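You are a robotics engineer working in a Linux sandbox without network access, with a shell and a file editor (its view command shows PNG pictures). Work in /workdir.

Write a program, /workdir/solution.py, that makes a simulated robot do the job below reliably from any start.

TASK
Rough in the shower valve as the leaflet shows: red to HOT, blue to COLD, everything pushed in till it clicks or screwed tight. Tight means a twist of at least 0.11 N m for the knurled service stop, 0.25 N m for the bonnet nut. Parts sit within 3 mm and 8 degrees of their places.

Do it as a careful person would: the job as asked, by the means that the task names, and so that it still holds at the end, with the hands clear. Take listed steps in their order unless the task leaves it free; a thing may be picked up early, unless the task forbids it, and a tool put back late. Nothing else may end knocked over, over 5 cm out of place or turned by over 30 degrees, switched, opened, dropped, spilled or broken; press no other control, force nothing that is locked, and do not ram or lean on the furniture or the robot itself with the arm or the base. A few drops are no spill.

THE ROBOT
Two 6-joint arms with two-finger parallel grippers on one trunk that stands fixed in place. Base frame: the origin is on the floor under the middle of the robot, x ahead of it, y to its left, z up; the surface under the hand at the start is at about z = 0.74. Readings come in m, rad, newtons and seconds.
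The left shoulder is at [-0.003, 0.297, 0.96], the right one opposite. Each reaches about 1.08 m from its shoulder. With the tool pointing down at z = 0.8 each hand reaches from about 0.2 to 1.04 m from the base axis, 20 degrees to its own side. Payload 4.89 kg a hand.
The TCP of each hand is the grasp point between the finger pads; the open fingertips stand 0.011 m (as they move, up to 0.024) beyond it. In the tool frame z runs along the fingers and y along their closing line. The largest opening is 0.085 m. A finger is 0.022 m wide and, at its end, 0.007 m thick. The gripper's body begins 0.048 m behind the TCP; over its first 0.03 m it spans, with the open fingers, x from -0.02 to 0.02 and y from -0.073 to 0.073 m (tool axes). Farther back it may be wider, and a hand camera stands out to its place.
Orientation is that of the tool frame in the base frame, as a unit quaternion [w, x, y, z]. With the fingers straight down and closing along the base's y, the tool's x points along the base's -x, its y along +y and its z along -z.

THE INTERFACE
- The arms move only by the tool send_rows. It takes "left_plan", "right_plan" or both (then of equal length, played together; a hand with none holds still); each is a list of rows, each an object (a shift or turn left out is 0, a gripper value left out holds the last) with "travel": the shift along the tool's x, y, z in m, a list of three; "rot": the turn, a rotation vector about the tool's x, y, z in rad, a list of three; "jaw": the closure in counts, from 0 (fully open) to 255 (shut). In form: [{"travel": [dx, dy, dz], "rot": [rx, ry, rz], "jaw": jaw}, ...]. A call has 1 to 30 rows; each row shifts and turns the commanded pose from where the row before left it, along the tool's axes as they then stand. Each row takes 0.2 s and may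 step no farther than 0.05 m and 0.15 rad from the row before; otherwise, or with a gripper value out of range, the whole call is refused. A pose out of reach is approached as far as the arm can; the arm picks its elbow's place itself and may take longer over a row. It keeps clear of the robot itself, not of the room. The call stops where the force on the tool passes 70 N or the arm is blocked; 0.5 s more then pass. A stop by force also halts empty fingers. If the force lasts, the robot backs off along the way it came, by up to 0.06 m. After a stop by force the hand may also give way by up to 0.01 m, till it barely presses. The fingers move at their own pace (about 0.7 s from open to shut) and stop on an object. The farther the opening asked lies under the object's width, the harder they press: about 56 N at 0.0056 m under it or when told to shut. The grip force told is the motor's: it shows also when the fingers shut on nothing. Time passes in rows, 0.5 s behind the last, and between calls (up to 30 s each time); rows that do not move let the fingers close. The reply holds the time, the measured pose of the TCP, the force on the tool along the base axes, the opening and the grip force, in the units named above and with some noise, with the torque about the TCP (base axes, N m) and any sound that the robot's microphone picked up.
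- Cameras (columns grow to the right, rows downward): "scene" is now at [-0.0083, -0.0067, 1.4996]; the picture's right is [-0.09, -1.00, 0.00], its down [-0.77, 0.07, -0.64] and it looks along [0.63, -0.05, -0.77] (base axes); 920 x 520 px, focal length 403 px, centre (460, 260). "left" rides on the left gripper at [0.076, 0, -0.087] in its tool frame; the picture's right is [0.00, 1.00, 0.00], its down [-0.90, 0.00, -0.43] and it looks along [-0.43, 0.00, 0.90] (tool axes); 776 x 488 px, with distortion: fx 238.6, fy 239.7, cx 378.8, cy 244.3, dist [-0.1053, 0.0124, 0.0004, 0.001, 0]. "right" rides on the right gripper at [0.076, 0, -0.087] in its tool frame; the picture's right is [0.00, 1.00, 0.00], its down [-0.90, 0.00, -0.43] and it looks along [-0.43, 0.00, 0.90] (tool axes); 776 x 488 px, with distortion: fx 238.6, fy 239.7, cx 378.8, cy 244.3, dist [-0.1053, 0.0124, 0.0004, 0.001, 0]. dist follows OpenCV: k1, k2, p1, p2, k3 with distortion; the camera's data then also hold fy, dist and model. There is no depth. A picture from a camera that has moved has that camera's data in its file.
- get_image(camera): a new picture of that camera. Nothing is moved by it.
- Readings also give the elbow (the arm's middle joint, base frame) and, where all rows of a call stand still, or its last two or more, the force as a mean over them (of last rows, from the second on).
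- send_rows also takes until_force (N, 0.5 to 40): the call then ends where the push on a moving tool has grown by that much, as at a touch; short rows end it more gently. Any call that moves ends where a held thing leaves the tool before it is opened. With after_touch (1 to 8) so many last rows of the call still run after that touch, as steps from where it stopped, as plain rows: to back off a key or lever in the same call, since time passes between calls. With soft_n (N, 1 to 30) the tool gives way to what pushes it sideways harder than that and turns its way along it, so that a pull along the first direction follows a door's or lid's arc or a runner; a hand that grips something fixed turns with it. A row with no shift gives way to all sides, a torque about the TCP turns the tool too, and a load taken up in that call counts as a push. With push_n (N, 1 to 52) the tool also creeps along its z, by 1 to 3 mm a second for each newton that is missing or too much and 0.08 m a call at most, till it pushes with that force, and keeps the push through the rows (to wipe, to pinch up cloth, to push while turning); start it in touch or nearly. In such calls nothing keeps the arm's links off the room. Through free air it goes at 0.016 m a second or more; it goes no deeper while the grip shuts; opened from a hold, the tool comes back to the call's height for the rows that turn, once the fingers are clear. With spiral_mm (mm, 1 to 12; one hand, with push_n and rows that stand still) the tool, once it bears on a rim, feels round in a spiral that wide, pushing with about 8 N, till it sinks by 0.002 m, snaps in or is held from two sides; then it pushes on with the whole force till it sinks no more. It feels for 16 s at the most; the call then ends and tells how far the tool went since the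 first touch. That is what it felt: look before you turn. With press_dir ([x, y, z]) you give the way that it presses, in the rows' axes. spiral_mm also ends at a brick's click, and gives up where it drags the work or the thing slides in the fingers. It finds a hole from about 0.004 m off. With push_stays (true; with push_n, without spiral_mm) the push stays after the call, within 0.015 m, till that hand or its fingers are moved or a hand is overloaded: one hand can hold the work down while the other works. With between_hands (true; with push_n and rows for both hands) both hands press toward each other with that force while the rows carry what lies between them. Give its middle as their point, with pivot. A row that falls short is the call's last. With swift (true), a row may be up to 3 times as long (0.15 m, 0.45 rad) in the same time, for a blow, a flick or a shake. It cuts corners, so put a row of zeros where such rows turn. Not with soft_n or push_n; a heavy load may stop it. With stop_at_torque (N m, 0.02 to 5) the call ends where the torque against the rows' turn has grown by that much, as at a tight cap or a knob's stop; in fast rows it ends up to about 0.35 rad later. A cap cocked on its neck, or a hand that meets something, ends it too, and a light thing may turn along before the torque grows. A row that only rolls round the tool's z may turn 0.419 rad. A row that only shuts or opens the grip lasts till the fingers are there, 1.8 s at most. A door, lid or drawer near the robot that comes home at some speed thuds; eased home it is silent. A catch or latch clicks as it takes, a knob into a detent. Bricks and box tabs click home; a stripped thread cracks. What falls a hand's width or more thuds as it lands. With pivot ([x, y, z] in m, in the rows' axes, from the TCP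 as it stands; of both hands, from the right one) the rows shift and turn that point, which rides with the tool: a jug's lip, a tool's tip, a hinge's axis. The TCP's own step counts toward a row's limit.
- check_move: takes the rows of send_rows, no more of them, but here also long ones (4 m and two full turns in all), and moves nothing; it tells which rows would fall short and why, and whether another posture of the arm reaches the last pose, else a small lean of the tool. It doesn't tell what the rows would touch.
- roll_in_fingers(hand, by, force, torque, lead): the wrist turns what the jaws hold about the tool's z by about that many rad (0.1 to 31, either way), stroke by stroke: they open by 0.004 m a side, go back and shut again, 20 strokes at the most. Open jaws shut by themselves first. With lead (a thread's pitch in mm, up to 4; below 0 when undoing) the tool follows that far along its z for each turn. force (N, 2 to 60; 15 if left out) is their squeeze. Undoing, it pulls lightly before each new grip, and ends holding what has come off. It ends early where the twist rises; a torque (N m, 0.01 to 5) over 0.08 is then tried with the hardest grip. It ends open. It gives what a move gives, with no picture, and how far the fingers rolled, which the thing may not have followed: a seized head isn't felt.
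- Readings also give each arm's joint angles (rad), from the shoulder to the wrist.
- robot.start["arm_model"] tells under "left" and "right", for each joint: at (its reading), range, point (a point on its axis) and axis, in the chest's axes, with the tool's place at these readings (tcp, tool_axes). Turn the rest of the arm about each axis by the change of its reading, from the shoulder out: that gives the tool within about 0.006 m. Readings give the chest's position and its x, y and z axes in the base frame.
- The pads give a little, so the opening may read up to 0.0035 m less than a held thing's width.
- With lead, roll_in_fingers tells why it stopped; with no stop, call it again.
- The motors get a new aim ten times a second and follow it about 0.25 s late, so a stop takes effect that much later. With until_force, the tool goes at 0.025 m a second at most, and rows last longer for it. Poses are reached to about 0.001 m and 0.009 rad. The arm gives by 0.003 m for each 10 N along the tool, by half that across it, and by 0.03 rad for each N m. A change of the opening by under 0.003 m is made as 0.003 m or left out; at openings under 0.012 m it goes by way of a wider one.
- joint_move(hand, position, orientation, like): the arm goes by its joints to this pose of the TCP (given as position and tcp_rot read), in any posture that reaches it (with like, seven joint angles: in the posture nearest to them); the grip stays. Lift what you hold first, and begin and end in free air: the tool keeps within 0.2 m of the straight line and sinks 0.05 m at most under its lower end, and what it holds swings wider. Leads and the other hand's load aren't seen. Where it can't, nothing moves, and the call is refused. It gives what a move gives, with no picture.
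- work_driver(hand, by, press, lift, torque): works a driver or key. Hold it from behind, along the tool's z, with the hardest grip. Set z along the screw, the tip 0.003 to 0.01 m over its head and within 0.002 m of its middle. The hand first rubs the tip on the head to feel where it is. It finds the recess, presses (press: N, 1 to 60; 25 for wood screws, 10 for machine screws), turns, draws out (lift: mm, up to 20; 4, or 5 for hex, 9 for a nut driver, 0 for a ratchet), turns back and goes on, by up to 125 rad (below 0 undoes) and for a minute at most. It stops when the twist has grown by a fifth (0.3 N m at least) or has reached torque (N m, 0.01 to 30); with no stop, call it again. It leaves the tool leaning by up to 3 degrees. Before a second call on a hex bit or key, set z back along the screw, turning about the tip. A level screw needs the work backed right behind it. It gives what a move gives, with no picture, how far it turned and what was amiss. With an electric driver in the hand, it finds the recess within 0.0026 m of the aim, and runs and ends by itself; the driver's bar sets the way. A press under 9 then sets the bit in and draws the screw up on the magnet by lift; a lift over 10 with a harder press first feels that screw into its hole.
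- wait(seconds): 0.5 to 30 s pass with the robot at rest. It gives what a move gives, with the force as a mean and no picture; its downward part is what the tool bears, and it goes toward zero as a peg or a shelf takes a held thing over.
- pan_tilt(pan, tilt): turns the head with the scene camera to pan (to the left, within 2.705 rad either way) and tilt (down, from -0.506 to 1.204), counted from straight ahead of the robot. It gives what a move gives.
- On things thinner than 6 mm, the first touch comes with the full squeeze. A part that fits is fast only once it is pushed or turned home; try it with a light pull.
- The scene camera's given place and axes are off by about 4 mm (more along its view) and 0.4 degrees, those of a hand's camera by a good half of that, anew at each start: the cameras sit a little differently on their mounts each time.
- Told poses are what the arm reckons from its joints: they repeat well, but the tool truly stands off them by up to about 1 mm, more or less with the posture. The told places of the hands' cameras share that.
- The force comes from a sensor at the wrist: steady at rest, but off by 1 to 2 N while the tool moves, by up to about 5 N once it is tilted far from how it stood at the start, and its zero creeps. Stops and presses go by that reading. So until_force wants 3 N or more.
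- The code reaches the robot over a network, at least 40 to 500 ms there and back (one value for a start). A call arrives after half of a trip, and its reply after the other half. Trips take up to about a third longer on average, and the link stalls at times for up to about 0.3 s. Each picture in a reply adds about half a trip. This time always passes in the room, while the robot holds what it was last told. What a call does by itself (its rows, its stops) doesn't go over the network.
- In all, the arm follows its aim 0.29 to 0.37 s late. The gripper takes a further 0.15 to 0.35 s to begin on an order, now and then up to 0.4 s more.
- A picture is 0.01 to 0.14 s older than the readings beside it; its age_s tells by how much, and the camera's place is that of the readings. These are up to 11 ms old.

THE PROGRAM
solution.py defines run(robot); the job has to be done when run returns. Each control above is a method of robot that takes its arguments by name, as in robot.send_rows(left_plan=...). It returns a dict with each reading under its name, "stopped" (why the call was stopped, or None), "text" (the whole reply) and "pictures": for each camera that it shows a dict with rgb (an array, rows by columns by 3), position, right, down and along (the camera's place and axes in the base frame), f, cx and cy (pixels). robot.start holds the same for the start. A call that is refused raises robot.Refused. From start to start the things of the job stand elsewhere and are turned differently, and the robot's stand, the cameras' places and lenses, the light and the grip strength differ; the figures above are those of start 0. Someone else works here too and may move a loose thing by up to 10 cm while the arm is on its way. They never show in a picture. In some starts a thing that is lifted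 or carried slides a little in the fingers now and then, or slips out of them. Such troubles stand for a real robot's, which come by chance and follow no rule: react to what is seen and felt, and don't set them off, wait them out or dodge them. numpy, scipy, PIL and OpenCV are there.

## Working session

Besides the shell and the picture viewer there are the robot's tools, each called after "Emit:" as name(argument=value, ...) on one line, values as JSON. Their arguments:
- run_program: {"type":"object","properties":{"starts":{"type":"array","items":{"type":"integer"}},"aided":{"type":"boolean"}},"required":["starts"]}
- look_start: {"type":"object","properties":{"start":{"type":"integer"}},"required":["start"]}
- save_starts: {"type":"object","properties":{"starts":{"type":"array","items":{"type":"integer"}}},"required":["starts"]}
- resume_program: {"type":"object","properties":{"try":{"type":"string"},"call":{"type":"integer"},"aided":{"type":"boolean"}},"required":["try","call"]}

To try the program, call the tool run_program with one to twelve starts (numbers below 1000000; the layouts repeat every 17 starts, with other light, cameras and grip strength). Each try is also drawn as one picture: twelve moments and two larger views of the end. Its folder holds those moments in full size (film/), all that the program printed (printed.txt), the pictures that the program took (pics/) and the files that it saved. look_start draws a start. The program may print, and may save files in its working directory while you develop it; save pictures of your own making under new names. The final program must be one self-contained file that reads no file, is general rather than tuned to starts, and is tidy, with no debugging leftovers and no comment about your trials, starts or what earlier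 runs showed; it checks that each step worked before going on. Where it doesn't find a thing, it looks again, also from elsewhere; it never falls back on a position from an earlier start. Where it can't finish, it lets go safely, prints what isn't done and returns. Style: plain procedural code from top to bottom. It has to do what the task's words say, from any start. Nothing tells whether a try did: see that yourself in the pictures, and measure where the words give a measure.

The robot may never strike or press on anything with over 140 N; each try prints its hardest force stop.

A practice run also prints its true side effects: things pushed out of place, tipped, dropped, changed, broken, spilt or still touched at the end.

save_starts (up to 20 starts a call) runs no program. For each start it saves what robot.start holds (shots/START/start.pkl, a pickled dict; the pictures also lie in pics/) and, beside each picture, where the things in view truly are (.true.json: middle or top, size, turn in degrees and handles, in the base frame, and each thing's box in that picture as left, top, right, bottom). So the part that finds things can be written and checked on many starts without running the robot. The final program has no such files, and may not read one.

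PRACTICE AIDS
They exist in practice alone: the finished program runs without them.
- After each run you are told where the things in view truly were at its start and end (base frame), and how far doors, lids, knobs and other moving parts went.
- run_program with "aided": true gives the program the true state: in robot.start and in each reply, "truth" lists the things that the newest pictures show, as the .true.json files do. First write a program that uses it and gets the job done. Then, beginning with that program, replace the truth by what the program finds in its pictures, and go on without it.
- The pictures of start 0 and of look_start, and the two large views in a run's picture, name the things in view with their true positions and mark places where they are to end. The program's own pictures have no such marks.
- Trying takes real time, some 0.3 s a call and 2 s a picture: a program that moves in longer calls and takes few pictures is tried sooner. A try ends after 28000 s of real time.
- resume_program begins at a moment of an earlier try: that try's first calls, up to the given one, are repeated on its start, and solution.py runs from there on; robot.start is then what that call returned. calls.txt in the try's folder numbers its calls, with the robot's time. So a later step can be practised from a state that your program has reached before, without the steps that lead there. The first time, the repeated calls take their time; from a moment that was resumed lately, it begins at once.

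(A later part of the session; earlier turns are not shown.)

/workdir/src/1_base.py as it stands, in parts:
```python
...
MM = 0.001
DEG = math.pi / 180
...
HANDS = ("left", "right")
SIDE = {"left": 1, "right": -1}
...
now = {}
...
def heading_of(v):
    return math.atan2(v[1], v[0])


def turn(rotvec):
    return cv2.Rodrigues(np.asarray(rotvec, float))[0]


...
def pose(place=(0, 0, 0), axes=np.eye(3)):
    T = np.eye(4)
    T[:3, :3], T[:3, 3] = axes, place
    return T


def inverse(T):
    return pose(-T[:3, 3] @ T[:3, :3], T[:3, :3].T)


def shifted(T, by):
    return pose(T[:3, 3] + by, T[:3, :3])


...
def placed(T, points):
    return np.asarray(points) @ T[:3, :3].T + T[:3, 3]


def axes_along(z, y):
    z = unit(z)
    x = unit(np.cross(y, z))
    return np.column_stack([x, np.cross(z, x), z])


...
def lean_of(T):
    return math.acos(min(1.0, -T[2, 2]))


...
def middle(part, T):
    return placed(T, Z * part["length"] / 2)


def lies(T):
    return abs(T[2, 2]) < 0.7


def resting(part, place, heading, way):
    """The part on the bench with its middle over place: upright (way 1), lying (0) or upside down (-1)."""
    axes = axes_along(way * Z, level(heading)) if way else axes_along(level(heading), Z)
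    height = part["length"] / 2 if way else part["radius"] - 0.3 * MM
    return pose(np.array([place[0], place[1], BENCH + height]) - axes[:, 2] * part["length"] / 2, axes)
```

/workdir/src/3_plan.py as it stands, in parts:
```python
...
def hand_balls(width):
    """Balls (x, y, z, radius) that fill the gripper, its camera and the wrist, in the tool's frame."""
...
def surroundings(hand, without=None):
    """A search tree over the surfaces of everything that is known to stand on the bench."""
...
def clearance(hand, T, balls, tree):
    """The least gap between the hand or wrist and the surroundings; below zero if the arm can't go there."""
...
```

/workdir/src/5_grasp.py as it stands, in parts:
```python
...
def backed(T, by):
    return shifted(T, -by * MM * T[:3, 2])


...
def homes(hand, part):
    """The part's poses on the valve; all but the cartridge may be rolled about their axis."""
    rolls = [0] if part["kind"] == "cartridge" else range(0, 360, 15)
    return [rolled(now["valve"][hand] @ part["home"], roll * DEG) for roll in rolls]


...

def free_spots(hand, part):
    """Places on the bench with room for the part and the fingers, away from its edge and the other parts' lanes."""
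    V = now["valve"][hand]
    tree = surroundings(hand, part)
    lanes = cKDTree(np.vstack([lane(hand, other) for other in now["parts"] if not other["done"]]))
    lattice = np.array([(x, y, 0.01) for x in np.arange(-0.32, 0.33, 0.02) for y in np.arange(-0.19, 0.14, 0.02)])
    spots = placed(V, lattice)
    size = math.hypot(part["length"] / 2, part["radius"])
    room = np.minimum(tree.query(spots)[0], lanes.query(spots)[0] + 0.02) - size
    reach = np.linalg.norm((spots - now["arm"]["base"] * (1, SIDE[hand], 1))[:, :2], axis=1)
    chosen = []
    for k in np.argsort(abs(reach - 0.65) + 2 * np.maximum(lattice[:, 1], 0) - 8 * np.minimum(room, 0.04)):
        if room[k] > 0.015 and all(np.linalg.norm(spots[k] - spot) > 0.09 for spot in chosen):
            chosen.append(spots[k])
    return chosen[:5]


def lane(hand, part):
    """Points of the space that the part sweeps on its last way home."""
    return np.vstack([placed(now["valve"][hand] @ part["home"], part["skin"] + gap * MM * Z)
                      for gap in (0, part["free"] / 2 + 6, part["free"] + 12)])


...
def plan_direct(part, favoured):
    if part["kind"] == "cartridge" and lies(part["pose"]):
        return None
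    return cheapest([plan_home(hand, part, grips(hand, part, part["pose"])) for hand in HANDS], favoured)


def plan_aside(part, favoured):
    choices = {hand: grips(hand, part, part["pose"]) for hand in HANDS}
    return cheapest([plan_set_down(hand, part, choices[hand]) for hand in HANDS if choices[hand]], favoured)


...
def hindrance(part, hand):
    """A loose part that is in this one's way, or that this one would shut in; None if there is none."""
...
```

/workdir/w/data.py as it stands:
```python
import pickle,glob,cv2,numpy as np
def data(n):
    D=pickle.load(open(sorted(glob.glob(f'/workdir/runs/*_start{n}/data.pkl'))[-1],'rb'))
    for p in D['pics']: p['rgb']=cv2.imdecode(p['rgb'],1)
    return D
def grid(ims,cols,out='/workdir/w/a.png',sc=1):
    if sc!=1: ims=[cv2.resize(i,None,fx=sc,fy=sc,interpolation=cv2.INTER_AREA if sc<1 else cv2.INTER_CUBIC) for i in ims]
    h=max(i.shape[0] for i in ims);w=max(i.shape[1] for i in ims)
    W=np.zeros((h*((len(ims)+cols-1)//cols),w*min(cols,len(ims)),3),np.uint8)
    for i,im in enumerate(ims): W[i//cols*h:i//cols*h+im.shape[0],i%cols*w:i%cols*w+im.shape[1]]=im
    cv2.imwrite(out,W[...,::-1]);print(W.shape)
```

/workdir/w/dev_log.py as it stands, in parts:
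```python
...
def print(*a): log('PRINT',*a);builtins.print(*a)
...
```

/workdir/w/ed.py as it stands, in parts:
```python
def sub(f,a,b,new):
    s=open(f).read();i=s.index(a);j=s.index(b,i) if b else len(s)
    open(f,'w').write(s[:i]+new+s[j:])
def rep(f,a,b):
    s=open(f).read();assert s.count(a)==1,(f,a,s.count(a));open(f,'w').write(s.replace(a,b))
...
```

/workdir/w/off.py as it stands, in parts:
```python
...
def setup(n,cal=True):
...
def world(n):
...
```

```bash
cd /workdir && cat w/dev_log.py && cat w/ed.py && cat w/off.py && cat w/t10.py && cat w/dev_drop.py && cat w/lg.sh && cat mk.sh
```

```text
import pickle,time,builtins,traceback
np.set_printoptions(suppress=True,precision=1,linewidth=200)
DEV=dict(n=0,truth=None,held=[])
def log(*a):
    with open('log.txt','a') as f: builtins.print('#%d'%DEV['n'],*a,file=f)
def print(*a): log('PRINT',*a);builtins.print(*a)
_call=call
def call(control,**a):
    DEV['n']+=1
    r=_call(control,**a)
    if control=='get_image': DEV['truth']=r.get('truth');DEV['raw']=r['pictures'][a['camera']]
    odd=[l for l in r['text'].splitlines() if not l.startswith(('left_','right_','time_s','chest','head pan')) and 'joints allow' not in l and l.strip()]
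    if odd and control!='get_image': log('   ',control,' | '.join(odd)[:300])
    return r
def _wrap(name,show):
    f=globals()[name]
    def g(*a,**k):
        r=f(*a,**k)
        s=show(r,*a,**k)
        if s is not None: log(name,*s)
        return r
    globals()[name]=g
def _truth(part,near):
    ts=[t for t in DEV['truth'] or [] if (part['name'] if part['kind']!='stop' else 'stop') in t['name']]
    return min(ts,key=lambda t:np.linalg.norm(t['centre']-near)) if ts else None
def _held(r,hand):
    part,grip=now['held'][hand];g=r[0];W=tool(hand);t=_truth(part,W[:3,3])
    DEV['held'].append(dict(raw=dict(DEV['raw'],rgb=cv2.imencode('.png',DEV['raw']['rgb'])[1]),name=part['name'],grip=grip,tool=W,hand=hand,truth=t,mount=now['mount'][hand],V=now['valve'][hand],w=opening(hand),n=DEV['n']))
    return 'mid',(middle(part,g)-middle(part,grip))/MM,'rot',rotvec_of(g[:3,:3]@grip[:3,:3].T)/DEG,'tip',(inverse(grip)@g)[:3,3]/MM,round(r[1],2),'true',t and ((placed(inverse(W),t['centre'])-middle(part,grip))/MM,t.get('tilt'))
def _there(r,pic,part,T):
    t=_truth(part,middle(part,T));return part['name'],r and round(float(r),2),t and (placed(inverse(T),t['centre'])/MM-Z*part['length']/2/MM,t.get('tilt'),t['yaw'])
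_wrap('measure_held',_held);_wrap('shows_at',_there)
for _n in('spot_valve','spot_leaflet','spot_block'): _wrap(_n,lambda r,*a:(round(float(r[0]),2),r[1][:2,3]/MM,round(heading_of(r[1][:,0])/DEG)))
_wrap('fit_valve',lambda r,*a:(r[0][:3,3]/MM,r[1][:3,3]/MM,round(r[2],2)))
_wrap('push',lambda r,hand,grip,home,idle,n,s:(round(r),'gap',round(gap_to(hand,grip,home),1),'F',(force(hand)-idle)@home[:3,:3]))
_wrap('press_end',lambda r,*a:(round(r,1),));_wrap('screw_down',lambda r,*a:(r,))
_wrap('look_closely',lambda r,part,f:(part['name'],r['camera'],round(part['score'],2),middle(part,part['pose'])/MM,round(part['pose'][2,2])))
_wrap('pick_up',lambda r,part,p,pic:(p['hand'],'home' if p['home'] else 'ASIDE','cost %.1f lean %d w %.1f/%.1f F %d'%(p['cost'],lean_of(p['tool'])/DEG,p['shut'],opening(p['hand']),now['readings'][p['hand']+'_grasp_force'])))
_wrap('search',lambda r,part:(part['name'],round(part['score'],2)))
_wrap('do_step',lambda r,part:('DONE',part['name'],round(now['readings']['time_s']),'cpu',round(time.process_time())))
_run=run
def run(robot):
    try: _run(robot)
    except Exception: log(traceback.format_exc());raise
    finally: pickle.dump(DEV['held'],open('held.pkl','wb'))
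def sub(f,a,b,new):
    s=open(f).read();i=s.index(a);j=s.index(b,i) if b else len(s)
    open(f,'w').write(s[:i]+new+s[j:])
def rep(f,a,b):
    s=open(f).read();assert s.count(a)==1,(f,a,s.count(a));open(f,'w').write(s.replace(a,b))
B,A,P,S,G,W=['/workdir/src/'+n+'.py' for n in ('1_base','2_arm','3_plan','4_see','5_grasp','6_work')]
import sys,pickle,glob,time,os
exec(''.join(open(f).read() for f in sorted(glob.glob('/workdir/src/*.py'))))
from data import data,grid
np.set_printoptions(suppress=True,precision=2,linewidth=170)
def topic(p):
    global call
    call=lambda *a,**k:{'pictures':{p['cam']:p}}
    q=picture(p['cam']);q.update(tag=p['tag'],truth=p['truth'],tool=p['tool']);return q
def setup(n,cal=True):
    D=data(n);now.clear()
    now.update(mount={c:np.eye(4) for c in('left','right','scene')},parts=[new_part(*s) for s in STEPS],things={},held=dict.fromkeys(HANDS),readings={h+'_gripper_width':0.04 for h in HANDS},valve={h:D['V'] for h in('left','right','scene')})
    now['valve skin'],now['valve coat']=valve_skin()
    l=[t for p in D['pics'] for t in p['truth'] if 'leaf' in t['name']][0]
    D['L']=pose([*l['centre'][:2],BENCH],turn(Z*(l['yaw']+180)*DEG));now['things']['leaflet']=(D['L'],sheet((-210,96,0),(420,0,0),(0,-150,266),10))
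    if cal:
        for h,(V,M) in pickle.load(open('/workdir/w/cals.pkl','rb'))[n].items(): now['valve'][h]=V;now['mount'][h]=M
    return D,[topic(p) for p in D['pics']]
def crop(pic,points,c,half,n=300):
    e=eye_of(pic);A=axes_along(c-e[:3,3],e[:3,1]);g=np.linspace(-half,half,n)
    im=cv2.remap(pic['rgb'],project(pic,c+g[None,:,None]*A[:,0]+g[:,None,None]*A[:,1]).astype(np.float32),None,cv2.INTER_CUBIC).clip(0,255).astype(np.uint8)
    if len(points):
        d=(points-e[:3,3])@A;d=d[:,:2]/d[:,2:]*np.linalg.norm(c-e[:3,3])
        for x,y in np.round((d/half+1)/2*(n-1)).astype(int):
            if 0<=x<n and 0<=y<n: im[y,x]=(0,255,255)
    return im
def true_poses(part,truth):
    out=[]
    for t in truth:
        if (part['name'] if part['kind']!='stop' else 'stop') in t['name']:
            c=np.array(t['centre']);y=t['yaw']*DEG
            if part['kind']=='cartridge': c=c+1.75*MM*level(y+90*DEG)
            out.append(resting(part,c,y+(180 if part['kind']=='stop' else 90 if part['ways'][0] else -90)*DEG,part['ways'][0]))
    return out
def world(n):
    D,pics=setup(n);st=pickle.load(open('/workdir/shots/0/start.pkl','rb'));learn_arm(st);now['readings']=dict(st);now['parked arm']={};now['aim']={}
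    for h in HANDS:
        T,c=arm_at(h,joints_for(h,parking(h)));c=np.vstack([c,T[:3,3]])
        now['parked arm'][h]=np.vstack([np.linspace(a,b,5) for a,b in zip(c,c[1:])]);now['aim'][h]=parking(h);now['readings'][h+'_gripper_width']=0.04;now['valve'][h]=D['V']
    now['things']['block']=(D['V']@pose([-0.2,-0.1,0]),slab(90,44,20,4))
    for i,p in enumerate(now['parts']): p['pose']=true_poses(p,D['truth'])[1 if i==1 else 0]
    return D,pics
from off import *
import off
LW=[None];_l=low_way
def _lw(*a): LW[0]=_l(*a);return LW[0]
off.low_way=_lw
class Ok(Exception): pass
def _ok(*a): raise Ok
off.set_fingers=_ok
def do(part,aside,o):
    pl=(None if aside else plan_direct(part,'left')) or plan_aside(part,'left')
    if not pl: o.append(part['kind']+' NONE|');return True
    h=pl['hand'];grip=pl['grip'];end=pl['goal']@inverse(grip)
    now['aim'][h]=shifted(pl['tool'],0.04*Z);now['held'][h]=(part,grip);now['readings'][h+'_gripper_width']=pl['shut']*MM
    w=way_to(h,shifted(end,pl['goal'][:3,2]*(part['free']+12)*MM if pl['home'] else 0.03*Z));lw=LW[0];now['held'][h]=None
    if w and not(lw and lw[0] is w[0]): o.append(part['kind']+' HIGH%d'%bool(lw))
    if pl['cost']>(1.6 if part['kind']=='stop' else 0.5) or not pl['home'] or not w: o.append('%s %s %.1f w%d %d/%d%s%s%s|'%(part['kind'][:3],h[0],pl['cost'],pl['shut'],round(lean_of(pl['tool'])/DEG),round(lean_of(end)/DEG),'' if pl['home'] else ' ASIDE' if aside else ' RELAY',' NARROW'*int(pl['open']-pl['shut']<10),'' if w else ' NOWAY'))
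    T=pl['goal'];part['pose']=resting(part,middle(part,T),heading_of(T[:3,2]),0) if lies(T) and not pl['home'] else T
    return pl['home']
flip=''
for n in map(int,sys.argv[1:]):
    world(n);o=[n];t=time.time()
    for part in now['parts']:
        for k in range(4):
            q=hindrance(part,'left')
            if q: do(q,True,o)
            elif do(part,False,o): break
        if part['name']==flip:
            continue
        part.update(pose=now['valve']['left']@part['home'],on_valve=True,done=True)
        try: press_end(part,5)
        except Ok: pass
        except RuntimeError: o.append(part['kind']+' NOPRESS')
    print(*o,round(time.time()-t),flush=True)

np.set_printoptions(suppress=True,precision=3,linewidth=200)
def run(robot):
    now.update(robot=robot, readings=robot.start, snaps=0)
    hand=min(HANDS,key=opening);now['aim']={h:tool(h) for h in HANDS}
    W=tool(hand);print(W[:3,3],robot.start['time_s'])
    ok=move(hand,[shifted(W,(0.02,0.06,0.03))],0.02)
    for i in range(16):
        r=robot.get_image(camera=hand)
        print([(t['centre'],t.get('tilt')) for t in r['truth'] if 'stop' in t['name']])
    move(hand,[shifted(W,(0.02,0.06,0.2))]);set_fingers(hand,80)
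    r=robot.get_image(camera=hand)
    print([(t['centre'],t.get('tilt')) for t in r['truth'] if 'stop' in t['name']])
#!/bin/sh
grep -v "force on the tool changed by as much" "$@" | cut -c1-210
cd /workdir; cat src/*.py w/dev_log.py > solution.py
```

```bash
cd /workdir/w && cat > t15.py <<'E'
from off import *
import off
n=int(sys.argv[1])
D,pics=world(n);V=now['valve']['left']
def uv(T,part): return (placed(inverse(V),middle(part,T))/MM).round()
for p in now['parts']: print(p['name'],uv(p['pose'],p))
for part in now['parts']:
    for k in range(4):
        q=hindrance(part,'left')
        m=q or part
        pl=(None if q else plan_direct(part,'left')) or plan_aside(m,'left')
        T=pl['goal'];m['pose']=resting(m,middle(m,T),heading_of(T[:3,2]),0) if lies(T) and not pl['home'] else T
        print(part['name'],'|',m['name'],pl['hand'],pl['home'],round(pl['cost'],2),uv(T,m),(V[:3,:3].T@T[:3,2]).round(2))
        if pl['home']: break
    part.update(pose=V@part['home'],on_valve=True,done=True)
E
timeout 500 python t15.py 24
```

```text
service stop at COLD [-153.    8.   10.]
service stop at HOT [-225. -160.   10.]
valve cartridge [126. 157.  40.]
bonnet nut [ -2. 145.   8.]
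limit ring [ 128. -101.    8.]
red supply tail [107.  91.   8.]
blue supply tail [-233.   75.    8.]
blue test cap [-197.   22.   12.]
red test cap [297. 113.  12.]
blanking plug [-127.  111.   12.]
copper riser [-329. -148.    8.]
plaster guard [170. -10.  28.]
service stop at COLD | service stop at COLD left True 1.38 [-60.   0.  68.] [0. 0. 1.]
service stop at HOT | service stop at HOT right True 1.43 [60.  0. 68.] [0. 0. 1.]
valve cartridge | valve cartridge left True 0.06 [ 0.  0. 80.] [0. 0. 1.]
bonnet nut | bonnet nut left True 0.0 [ 0.  0. 78.] [0. 0. 1.]
limit ring | limit ring left True 0.0 [  0.   0. 102.] [0. 0. 1.]
red supply tail | plaster guard left False 0.01 [-320.  -10.   28.] [0. 0. 1.]
red supply tail | red supply tail left True 0.96 [139.   0.  42.] [1. 0. 0.]
blue supply tail | blue test cap left False 0.05 [-160.   30.   12.] [-0.71  0.71  0.  ]
blue supply tail | blue test cap left False 0.03 [-160.   30.   12.] [-0.71  0.71  0.  ]
blue supply tail | blue test cap left False 0.03 [-160.   30.   12.] [-0.71  0.71  0.  ]
blue supply tail | blue test cap left False 0.03 [-160.   30.   12.] [-0.71  0.71  0.  ]
blue test cap | blue test cap left True 1.6 [-188.    0.   42.] [-1. -0.  0.]
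red test cap | red test cap left True 0.06 [188.  -0.  42.] [1. 0. 0.]
blanking plug | blanking plug left True 0.03 [ 0. 60. 42.] [0. 1. 0.]
copper riser | copper riser left True 0.03 [  0. -96.  42.] [-0. -1.  0.]
plaster guard | plaster guard left True 0.0 [ 0.  0. 98.] [0. 0. 1.]
```

```bash
cd /workdir && python - <<'E'
exec(open('w/ed.py').read())
sub(G,"def free_spots","def lane(",'''def free_spots(hand, part):
    """Places on the bench with room for the part and the fingers, away from its edge and the other parts' lanes."""
    lanes = [lane(hand, other) for other in now["parts"] if not other["done"]]
    taken = cKDTree(np.vstack([surroundings(hand, part).data, *lanes])[:, :2])
    lattice = np.array([(x, y, 0) for x in np.arange(-0.36, 0.37, 0.02) for y in np.arange(-0.19, 0.14, 0.02)])
    spots = placed(now["valve"][hand], lattice)
    room = taken.query(spots[:, :2])[0] - max(part["length"] / 2, part["radius"])
    reach = np.linalg.norm((spots - now["arm"]["base"] * (1, SIDE[hand], 1))[:, :2], axis=1)
    chosen = []
    for k in np.argsort(abs(reach - 0.65) + 2 * np.maximum(lattice[:, 1], 0) - 12 * np.minimum(room, 0.045)):
        if room[k] > 0.012 and all(np.linalg.norm(spots[k] - spot) > 0.09 for spot in chosen):
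            chosen.append(spots[k])
    return chosen[:5]


''')
E
cd w && timeout 500 python t15.py 24 | tail -15; cat roof.py | head -30
```

```text
plaster guard [170. -10.  28.]
service stop at COLD | service stop at COLD left True 1.38 [-60.   0.  68.] [0. 0. 1.]
service stop at HOT | service stop at HOT right True 1.43 [60.  0. 68.] [0. 0. 1.]
valve cartridge | valve cartridge left True 0.06 [ 0.  0. 80.] [0. 0. 1.]
bonnet nut | bonnet nut left True 0.0 [ 0.  0. 78.] [0. 0. 1.]
limit ring | limit ring left True 0.0 [  0.   0. 102.] [0. 0. 1.]
red supply tail | plaster guard left False 0.01 [-360.   10.   28.] [0. 0. 1.]
red supply tail | red supply tail left True 0.96 [139.   0.  42.] [1. 0. 0.]
blue supply tail | blue test cap left False 0.04 [-300.  -70.   12.] [0.26 0.97 0.  ]
blue supply tail | blue supply tail left True 0.08 [-139.   -0.   42.] [-1. -0.  0.]
blue test cap | blue test cap left True 0.05 [-188.    0.   42.] [-1. -0.  0.]
red test cap | red test cap left True 0.06 [188.  -0.  42.] [1. 0. 0.]
blanking plug | blanking plug left True 0.03 [ 0. 60. 42.] [0. 1. 0.]
copper riser | copper riser left True 0.03 [  0. -96.  42.] [-0. -1.  0.]
plaster guard | plaster guard left True 0.0 [ 0.  0. 98.] [0. 0. 1.]
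from v import *
import json
def lp(f):
    p={k:(np.array(v) if isinstance(v,list) else v) for k,v in json.load(open(f+'.json')).items()};p['rgb']=cv2.imread(f+'.png')[...,::-1].copy();return p
def tri(L):
    A=np.zeros((3,3));b=np.zeros(3);E=[]
    for pic,uv in L:
        d=axes(pic)@[*norm_xy(pic,uv)[0],1];d/=np.linalg.norm(d);Q=np.eye(3)-np.outer(d,d);A+=Q;b+=Q@pic['position']
    X=np.linalg.solve(A,b);return X,max(np.linalg.norm(proj(p,X)-uv) for p,uv in L)
if __name__=='__main__':
  P=[lp('../runs/002_start0/pics/%03d_left'%i) for i in(5,7,9,12)]
  R=Rot.from_rotvec([0,0,np.radians(-139+180)]).as_matrix()
  for L in ([(0,173,66),(1,1007-776,51),(2,103,560-488)],[(0,587,68),(2,667,559-488),(3,1303-776,531-488)],[(0,226,318),(1,1064-776,382)],[(0,529,320),(3,1252-776,867-488)]):
    X,e=tri([(P[i],np.array([x,y],float)) for i,x,y in L]);print((X-[0.86,-0.393,0.74])@R,e)
  VR=Rot.from_rotvec([0,0,np.pi/4]).as_matrix();VO=np.array([0.668,-0.088,0.74])
  best=[]
  g=lambda p:np.log(p['rgb'][...,0].astype(np.float32)+10)
  for v0 in np.arange(-1.0,-0.4,0.02):
    for sl in np.arange(0,1.3,0.1):
      U,Z=np.meshgrid(np.linspace(-0.7,0.5,200),np.linspace(0.1,0.7,50));X=VO+np.stack([U,v0+sl*Z,Z],-1)@VR.T
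      im=[];ok=True
      for p in (P[0],P[1],P[3]):
        uv=proj(p,X).astype(np.float32);c=cv2.remap(p['rgb'],uv[...,0],uv[...,1],1).astype(float);ok=ok&(c[...,0]>1.5*c[...,1]+3)&((X-p['position'])@p['along']>0.1);im.append(c[...,0])
      if ok.sum()>800: best.append((np.corrcoef([i[ok] for i in im]).mean(),v0,sl))
  print(np.array(sorted(best)[-4:]))
```

View /workdir/start0/pics/000_scene.png

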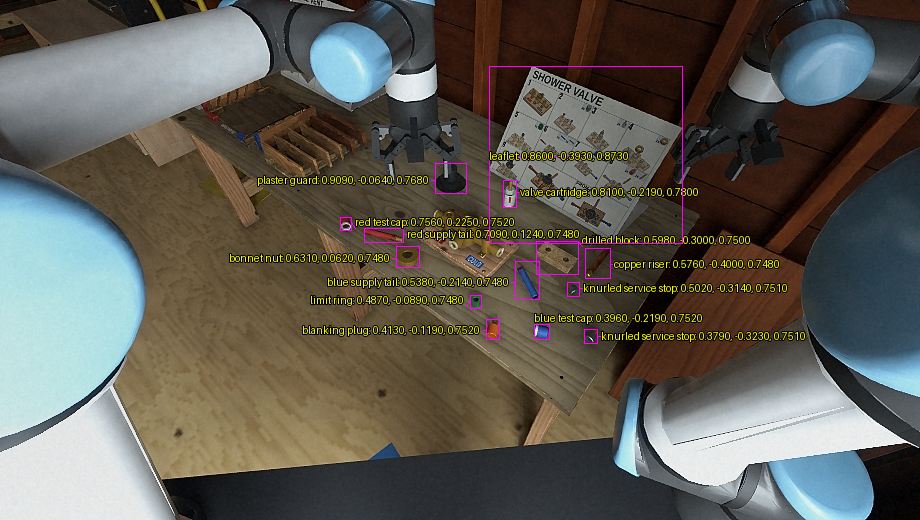

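```bash
cd /workdir && python - <<'E'
exec(open('w/ed.py').read())
rep(G,"np.arange(-0.36, 0.37, 0.02)","np.arange(-0.32, 0.33, 0.02)")
E
cd w && cat > t16.py <<'E'
from off import *
import off
for n in range(17,33):
    D,pics=world(n);V=now['valve']['left']
    L=inverse(V)@D['L']@pose((0,0.096,0))
    for p in now['parts'][:-1]: p.update(pose=V@p['home'],on_valve=True,done=True)
    part=now['parts'][-2]
    o=[]
    for h in HANDS:
      tree=surroundings(h,part)
      for clear in (22,10):
        best=-9
        for way in (1,-1):
          for tilt in (0,20,-20,35,-35):
            g=pose(np.array([way * 11, 0, 23.5 - 6]) * MM, turn(tilt * DEG * Y) @ axes_along(-way * X, -Z)) @ pose(-113 * MM * Z)
            for H in homes(h,part):
                e=H@inverse(g)
                if lean_of(e)<62*DEG:
                    best=max(best,min(clearance(h,T,hand_balls(0),tree) for T in (e,shifted(e,H[:3,2]*clear*MM),backed(e,50))))
        o.append(round(best/MM))
    print(n,(V[:2,3]/MM).round(),round(heading_of(V[:,0])/DEG),'leaf',(L[:2,3]/MM).round(),round(heading_of(L[:,0])/DEG),o)
E
timeout 550 python t16.py
```

```text
17 [669. -88.] 45 leaf [ -74. -255.] -4 [25, 25, 25, 25]
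18 [704. -53.] 45 leaf [  71. -226.] -7 [25, 25, 25, 25]
19 [704. -53.] 45 leaf [  38. -261.] 3 [25, 25, 25, 25]
20 [435. 410.] 90 leaf [ 104. -228.] -13 [25, 25, 25, 25]
21 [739. -18.] 45 leaf [  16. -246.] 0 [25, 25, 25, 25]
22 [739. -88.] 45 leaf [  30. -235.] 7 [25, 25, 25, 25]
23 [739. -18.] 45 leaf [ -74. -236.] -5 [25, 25, 25, 25]
24 [704.  88.] 45 leaf [  73. -217.] 9 [25, 25, 25, 25]
25 [669. 124.] 45 leaf [ -69. -186.] 1 [15, 25, 15, 25]
26 [739. -18.] 45 leaf [ -79. -186.] 1 [15, 25, 15, 25]
27 [739. -88.] 45 leaf [ 104. -112.] -2 [-9, -8, 8, 8]
28 [775. -53.] 45 leaf [  -3. -245.] 4 [25, 25, 25, 25]
29 [669.  53.] 45 leaf [-131. -237.] 4 [25, 25, 25, 25]
30 [ 704. -124.] 45 leaf [ -67. -215.] 10 [25, 25, 25, 25]
31 [775.  18.] 45 leaf [-142. -234.] 6 [25, 25, 25, 25]
32 [704. -53.] 45 leaf [ -41. -241.] -13 [25, 25, 25, 25]
```

```bash
cd /workdir/w && cat data.py && cat > t17.py <<'E'
from off import *
import off
for n in range(17,33):
    D,pics=setup(n);V=D['V']
    ls={(tuple(t['centre']),tuple(t['size']),t['yaw'],t.get('tilt')) for p in D['pics'] for t in p['truth'] if 'leaf' in t['name']}
    print(n,ls)
print([(p['tag'],p['camera']) for p in pics])
E
timeout 550 python t17.py; grep spot_leaf ../runs/016_start27/log.txt; grep fit_valve ../runs/016_start27/log.txt
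```

```text
import pickle,glob,cv2,numpy as np
def data(n):
    D=pickle.load(open(sorted(glob.glob(f'/workdir/runs/*_start{n}/data.pkl'))[-1],'rb'))
    for p in D['pics']: p['rgb']=cv2.imdecode(p['rgb'],1)
    return D
def grid(ims,cols,out='/workdir/w/a.png',sc=1):
    if sc!=1: ims=[cv2.resize(i,None,fx=sc,fy=sc,interpolation=cv2.INTER_AREA if sc<1 else cv2.INTER_CUBIC) for i in ims]
    h=max(i.shape[0] for i in ims);w=max(i.shape[1] for i in ims)
    W=np.zeros((h*((len(ims)+cols-1)//cols),w*min(cols,len(ims)),3),np.uint8)
    for i,im in enumerate(ims): W[i//cols*h:i//cols*h+im.shape[0],i%cols*w:i%cols*w+im.shape[1]]=im
    cv2.imwrite(out,W[...,::-1]);print(W.shape)
17 {((0.86, -0.393, 0.873), (0.42, 0.193, 0.265), -139.0, 0)}
18 {((0.973, -0.238, 0.873), (0.42, 0.193, 0.265), -142.0, 0)}
19 {((0.986, -0.275, 0.873), (0.42, 0.193, 0.265), -132.0, 0)}
20 {((0.757, 0.492, 0.873), (0.42, 0.193, 0.265), -103.0, 0)}
21 {((0.992, -0.248, 0.873), (0.42, 0.193, 0.265), -135.0, 0)}
22 {((1.002, -0.292, 0.873), (0.42, 0.193, 0.265), -128.0, 0)}
23 {((0.915, -0.31, 0.873), (0.42, 0.193, 0.265), -140.0, 0)}
24 {((0.987, -0.07, 0.873), (0.42, 0.193, 0.265), -126.0, 0)}
25 {((0.82, -0.123, 0.873), (0.42, 0.193, 0.265), -134.0, 0)}
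26 {((0.883, -0.272, 0.873), (0.42, 0.193, 0.265), -134.0, 0)}
27 {((0.957, -0.164, 0.873), (0.42, 0.193, 0.265), -137.0, 0)}
28 {((1.018, -0.291, 0.873), (0.42, 0.193, 0.265), -131.0, 0)}
29 {((0.816, -0.27, 0.873), (0.42, 0.193, 0.265), -131.0, 0)}
30 {((0.887, -0.379, 0.873), (0.42, 0.193, 0.265), -125.0, 0)}
31 {((0.914, -0.308, 0.873), (0.42, 0.193, 0.265), -129.0, 0)}
32 {((0.896, -0.333, 0.873), (0.42, 0.193, 0.265), -148.0, 0)}
[('scene', 'scene'), ('valve', 'left'), ('valve', 'left'), ('valve', 'left'), ('valve', 'left'), ('survey', 'left'), ('survey', 'left'), ('survey', 'left'), ('service stop at COLD', 'left'), ('service stop at HOT', 'left'), ('valve cartridge', 'left'), ('bonnet nut', 'left'), ('limit ring', 'left'), ('red supply tail', 'left'), ('red test cap', 'left'), ('plaster guard', 'left'), ('valve', 'right'), ('valve', 'right'), ('valve', 'right'), ('valve', 'right'), ('survey', 'right'), ('survey', 'right'), ('survey', 'right'), ('blue supply tail', 'right'), ('blue test cap', 'right'), ('blanking plug', 'right'), ('copper riser', 'right')]
#8 spot_leaflet 0.83 [890.6 -94.4] 44
#8 spot_leaflet 0.15 [1030.3 -260.6] 72
#16 fit_valve [739.  -87.4 740.3] [ 1.1  0.7 -6.1] 0.82
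#27 fit_valve [738.5 -88.2 739.9] [-2.  -3.  -1.9] 0.82
```

```bash
cd /workdir/w && cat > t17.py <<'E'
from off import *
import off
D,pics=setup(27)
s=[p for p in pics if p['tag']=='survey']
grid([pics[0]['rgb'].astype(np.uint8)[:488,144:]]+[p['rgb'].astype(np.uint8) for p in s[:3]],2)
E
timeout 550 python t17.py
```

```text
(976, 1552, 3)
```

View /workdir/w/a.png

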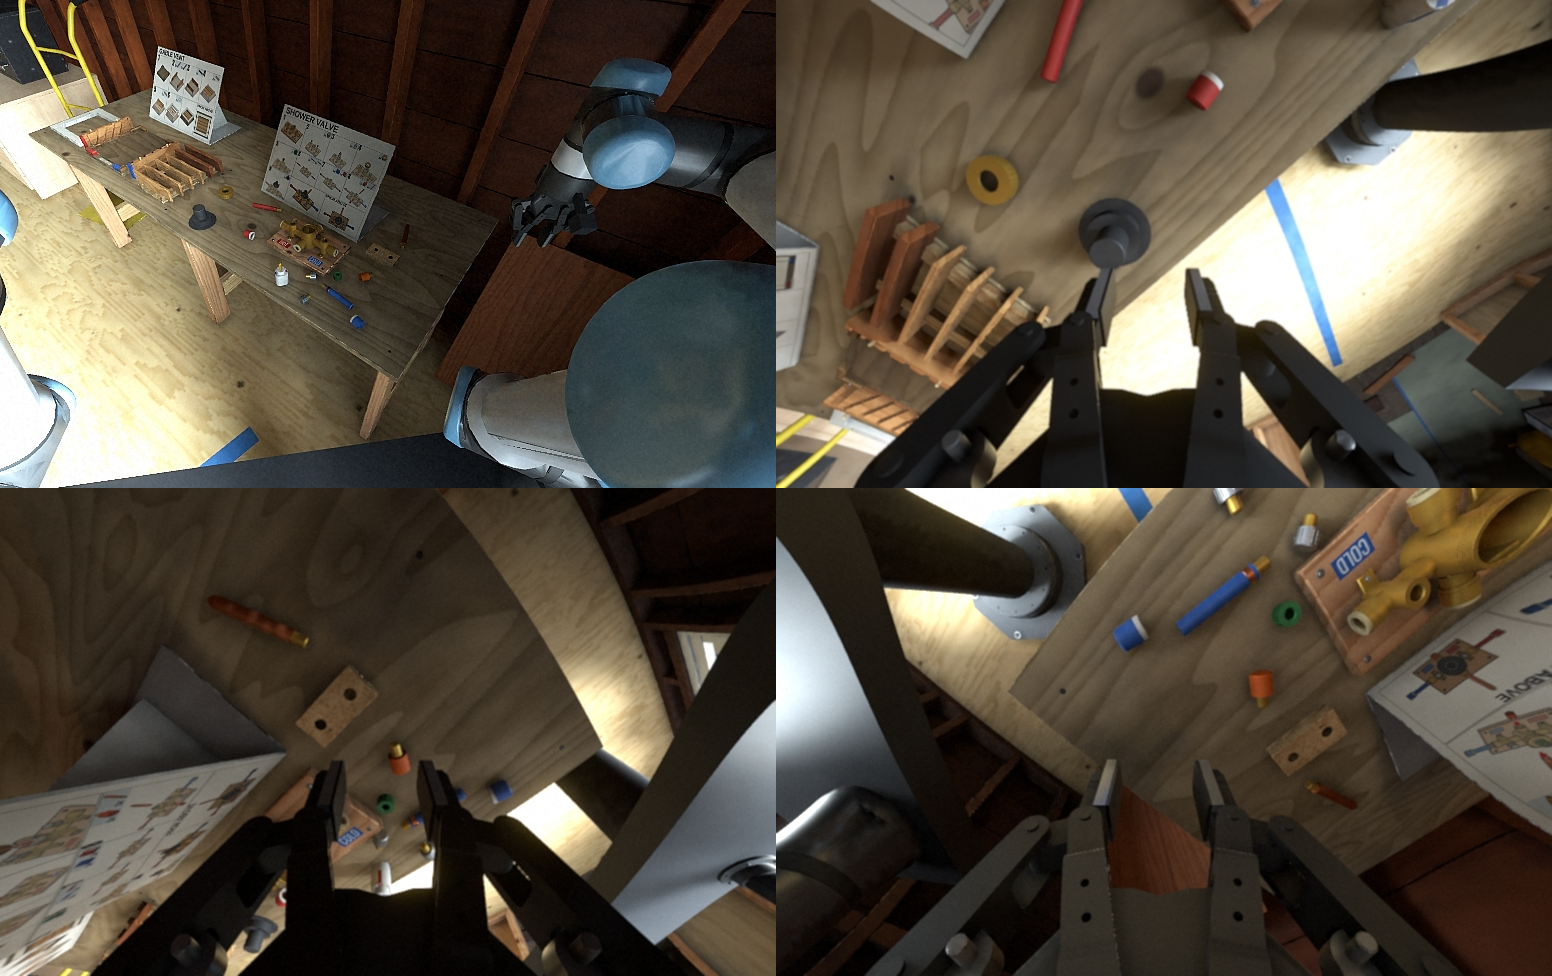

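```bash
cd /workdir && sh w/lg.sh runs/016_start27/log.txt | tail -32; ls runs/016_start27 runs/016_start27/film; tail -25 runs/016_start27/calls.txt | cut -c1-250; cat runs/016_start27/printed.txt | tail; ls runs/016_start27/pics | tail -8
```

```text
#346 shows_at red test cap 0.86 (array([-1.1, -0.3, -0.4]), 90, 135.0)
#346 do_step DONE red test cap 1108 cpu 134
#348 look_closely blanking plug left 0.97 [590.1 -24.1 752. ] 0
#356 pick_up left home cost 0.1 lean 0 w 23.5/23.2 F 53
#358 measure_held mid [ 0.1 -0.3  0.9] rot [-0.   0.7  0. ] tip [ 0.3 -1.1  0.1] 0.69 true (array([-0.1, -0.9, -0. ]), 90)
#363     send_rows heard: snap
#364 push 11 gap 0.4 F [0.3 0.4 4.5]
#368 shows_at blanking plug 0.89 (array([ 0.3, -0.3,  0.4]), 90, -135.0)
#368 do_step DONE blanking plug 1157 cpu 138
#370 look_closely copper riser left 0.9 [ 745.2 -394.1  747.9] 0
#381 pick_up right home cost 0.2 lean 0 w 15.3/15.2 F 53
#384 measure_held mid [ 1.1 -0.4 -3.5] rot [ -0.  -11.9  -0. ] tip [-0.4 -8.2  0.1] 0.74 true (array([ 1.3, -0.6, -3.4]), 76)
#388     send_rows the right tool went since the first touch: [-0.0058, 0.0071, 0.0073] | stopped in row 3 (right hand): it sank and bears again, or is held from two sides; the commanded pose is now the measure
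#402 push 43 gap -6.1 F [ 1.6 -3.8  3.6]
#406 shows_at copper riser 0.65 (array([-0.2, -8.9,  4.8]), 100, 45.0)
#406 PRINT copper riser: no hand can get at it on the valve
#408 shows_at copper riser 0.57 (array([-0.2, -8.9,  4.8]), 100, 45.0)
#408 PRINT copper riser: no hand can get at it on the valve
#410 shows_at copper riser 0.64 (array([-0.2, -8.9,  4.8]), 100, 45.0)
#410 PRINT copper riser: no hand can get at it on the valve
#412 shows_at copper riser 0.59 (array([-0.2, -8.9,  4.8]), 100, 45.0)
#412 PRINT copper riser: no hand can get at it on the valve
#414 shows_at copper riser 0.63 (array([-0.2, -8.9,  4.8]), 100, 45.0)
#414 PRINT copper riser: no hand can get at it on the valve
#416 shows_at copper riser 0.57 (array([-0.2, -8.9,  4.8]), 100, 45.0)
#416 PRINT copper riser: no hand can get at it on the valve
#418 shows_at copper riser 0.65 (array([-0.2, -8.9,  4.8]), 100, 45.0)
#418 PRINT copper riser: no hand can get at it on the valve
#420 shows_at copper riser 0.56 (array([-0.2, -8.9,  4.8]), 100, 45.0)
#420 PRINT copper riser: no hand can get at it on the valve
#420 PRINT Stopped: the copper riser could not be fitted
#421 PRINT Not done: copper riser, plaster guard
runs/016_start27:
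calls.txt
film
film.png
held.pkl
log.txt
pics
printed.txt
solution.py

runs/016_start27/film:
00_0s.png
01_29s.png
02_70s.png
03_115s.png
04_171s.png
05_234s.png
06_364s.png
07_523s.png
08_648s.png
09_849s.png
10_1049s.png
11_1288s.png
397 1234.3 s send_rows
398 1235.4 s send_rows
399 1236.5 s send_rows
400 1237.6 s send_rows
401 1238.7 s send_rows
402 1240.4 s send_rows
403 1242.3 s send_rows
404 1244.3 s send_rows
405 1249.2 s send_rows
406 1249.5 s get_image
407 1254.1 s send_rows
408 1254.3 s get_image
409 1258.9 s send_rows
410 1259.2 s get_image
411 1263.6 s send_rows
412 1263.8 s get_image
413 1268.3 s send_rows
414 1268.7 s get_image
415 1273.2 s send_rows
416 1273.4 s get_image
417 1278.0 s send_rows
418 1278.2 s get_image
419 1282.7 s send_rows
420 1283.0 s get_image
421 1288.3 s send_rows
copper riser: no hand can get at it on the valve
copper riser: no hand can get at it on the valve
copper riser: no hand can get at it on the valve
copper riser: no hand can get at it on the valve
copper riser: no hand can get at it on the valve
copper riser: no hand can get at it on the valve
copper riser: no hand can get at it on the valve
copper riser: no hand can get at it on the valve
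Stopped: the copper riser could not be fitted
Not done: copper riser, plaster guard
457_right.json
457_right.png
459_right.json
459_right.png
461_right.json
461_right.png
463_right.json
463_right.png
```

```bash
cd /workdir && ls runs/016_start27/pics | grep png | tail -14; cat w/m.py; grep measure_held runs/016_start2[567]/log.txt | cut -c1-200
```

```text
393_left.png
399_left.png
409_left.png
412_left.png
417_right.png
426_right.png
449_right.png
451_right.png
453_right.png
455_right.png
457_right.png
459_right.png
461_right.png
463_right.png
import sys
from PIL import Image
# usage: m.py out cols scale crop(l,t,r,b or -) files...
out,cols,sc,crop=sys.argv[1],int(sys.argv[2]),float(sys.argv[3]),sys.argv[4]
ims=[]
for f in sys.argv[5:]:
    c=crop
    if ':' in f: f,c=f.split(':')
    im=Image.open(f).convert('RGB')
    if c!='-': im=im.crop(tuple(map(int,c.split(','))))
    ims.append(im.resize((int(im.width*sc),int(im.height*sc)),Image.BICUBIC if sc>1 else Image.LANCZOS))
w=max(i.width for i in ims);h=max(i.height for i in ims)
W=Image.new('RGB',(w*min(cols,len(ims)),h*((len(ims)+cols-1)//cols)))
for i,im in enumerate(ims): W.paste(im,((i%cols)*w,(i//cols)*h))
W.save(out);print(W.size)
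runs/016_start27/log.txt:#77 measure_held mid [-1.1  0.   1.4] rot [ 0.   0.4 -0. ] tip [ 0.  -1.7 -0.2] 0.56 true (array([-0.6,  0.1, -0.9]), 0)
runs/016_start27/log.txt:#110 measure_held mid [0.3 0.1 1. ] rot [ 0.   0.3 -0. ] tip [ 0.1 -0.4 -0.9] 0.48 true (array([ 0.3,  0.4, -0.7]), 1)
runs/016_start27/log.txt:#144 measure_held mid [-0.1  0.5  0.6] rot [-0.1 -1.4  0. ] tip [-0.5 -1.1 -0.6] 0.54 true (array([-1.4,  2.3,  0.1]), 0)
runs/016_start27/log.txt:#201 measure_held mid [0.  0.3 0.5] rot [-0.   0.4  0. ] tip [-0.3  0.2 -0.4] 0.74 true (array([-0.2, -0.4,  1. ]), 0)
runs/016_start27/log.txt:#233 measure_held mid [-0.3 -0.   0.8] rot [-0.   0.2  0. ] tip [-0.   0.2 -0.8] 0.71 true (array([ 0.2, -1.4,  0.1]), 0)
runs/016_start27/log.txt:#254 measure_held mid [0.8 0.4 0. ] rot [-0.   1.  -0.1] tip [ 0.5  0.8 -0.8] 0.93 true (array([ 0.8, -0.4,  0.6]), 90)
runs/016_start27/log.txt:#294 measure_held mid [-1.1  0.3  0.7] rot [0.  0.7 0.1] tip [-0.3 -1.3 -1.1] 0.77 true (array([ 0.8, -0.3,  0.5]), 90)
runs/016_start27/log.txt:#315 measure_held mid [ 1.  -0.1 -0.4] rot [-0.  0. -0.] tip [0.1 0.4 1. ] 0.61 true (array([ 0.9, -0.3,  0.5]), 90)
runs/016_start27/log.txt:#337 measure_held mid [-0.2  0.3  0.7] rot [ 0.   0.5 -0. ] tip [ 0.3 -0.6  0.2] 0.81 true (array([ 1.1, -0.4,  1.2]), 90)
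runs/016_start27/log.txt:#358 measure_held mid [ 0.1 -0.3  0.9] rot [-0.   0.7  0. ] tip [ 0.3 -1.1  0.1] 0.69 true (array([-0.1, -0.9, -0. ]), 90)
runs/016_start27/log.txt:#384 measure_held mid [ 1.1 -0.4 -3.5] rot [ -0.  -11.9  -0. ] tip [-0.4 -8.2  0.1] 0.74 true (array([ 1.3, -0.6, -3.4]), 76)
```

View /workdir/runs/016_start27/film.png

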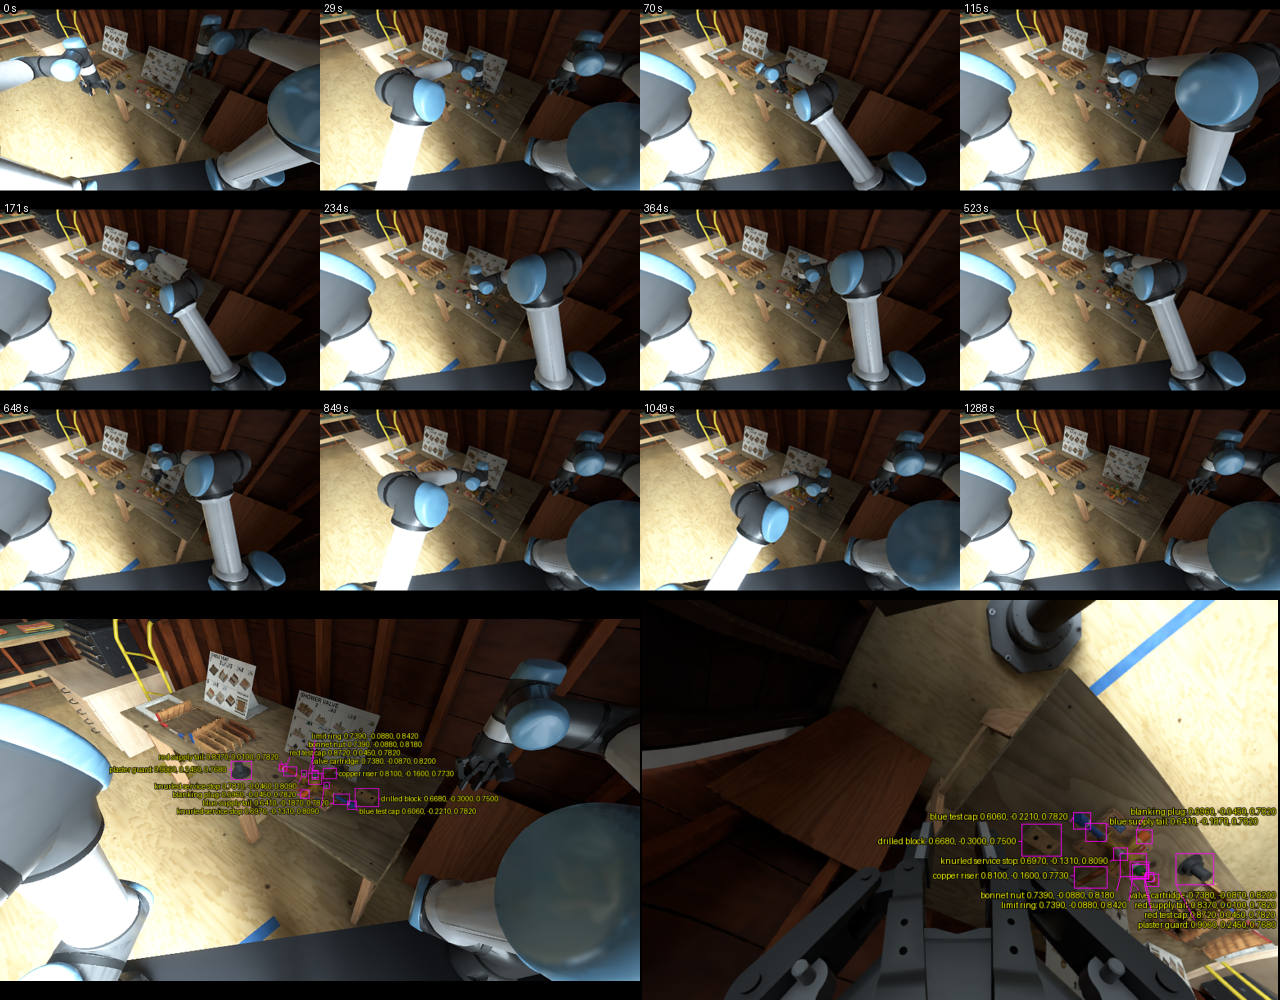

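```bash
cd /workdir && python w/m.py w/a.png 2 1 - runs/016_start27/pics/426_right.png runs/016_start27/pics/449_right.png && python - <<'E'
from PIL import Image
import numpy as np
im=np.array(Image.open('/workdir/w/a.png')).astype(float)/255
Image.fromarray((im**0.6*255).astype(np.uint8)).save('/workdir/w/a.png')
E
```

```text
(1552, 488)
```

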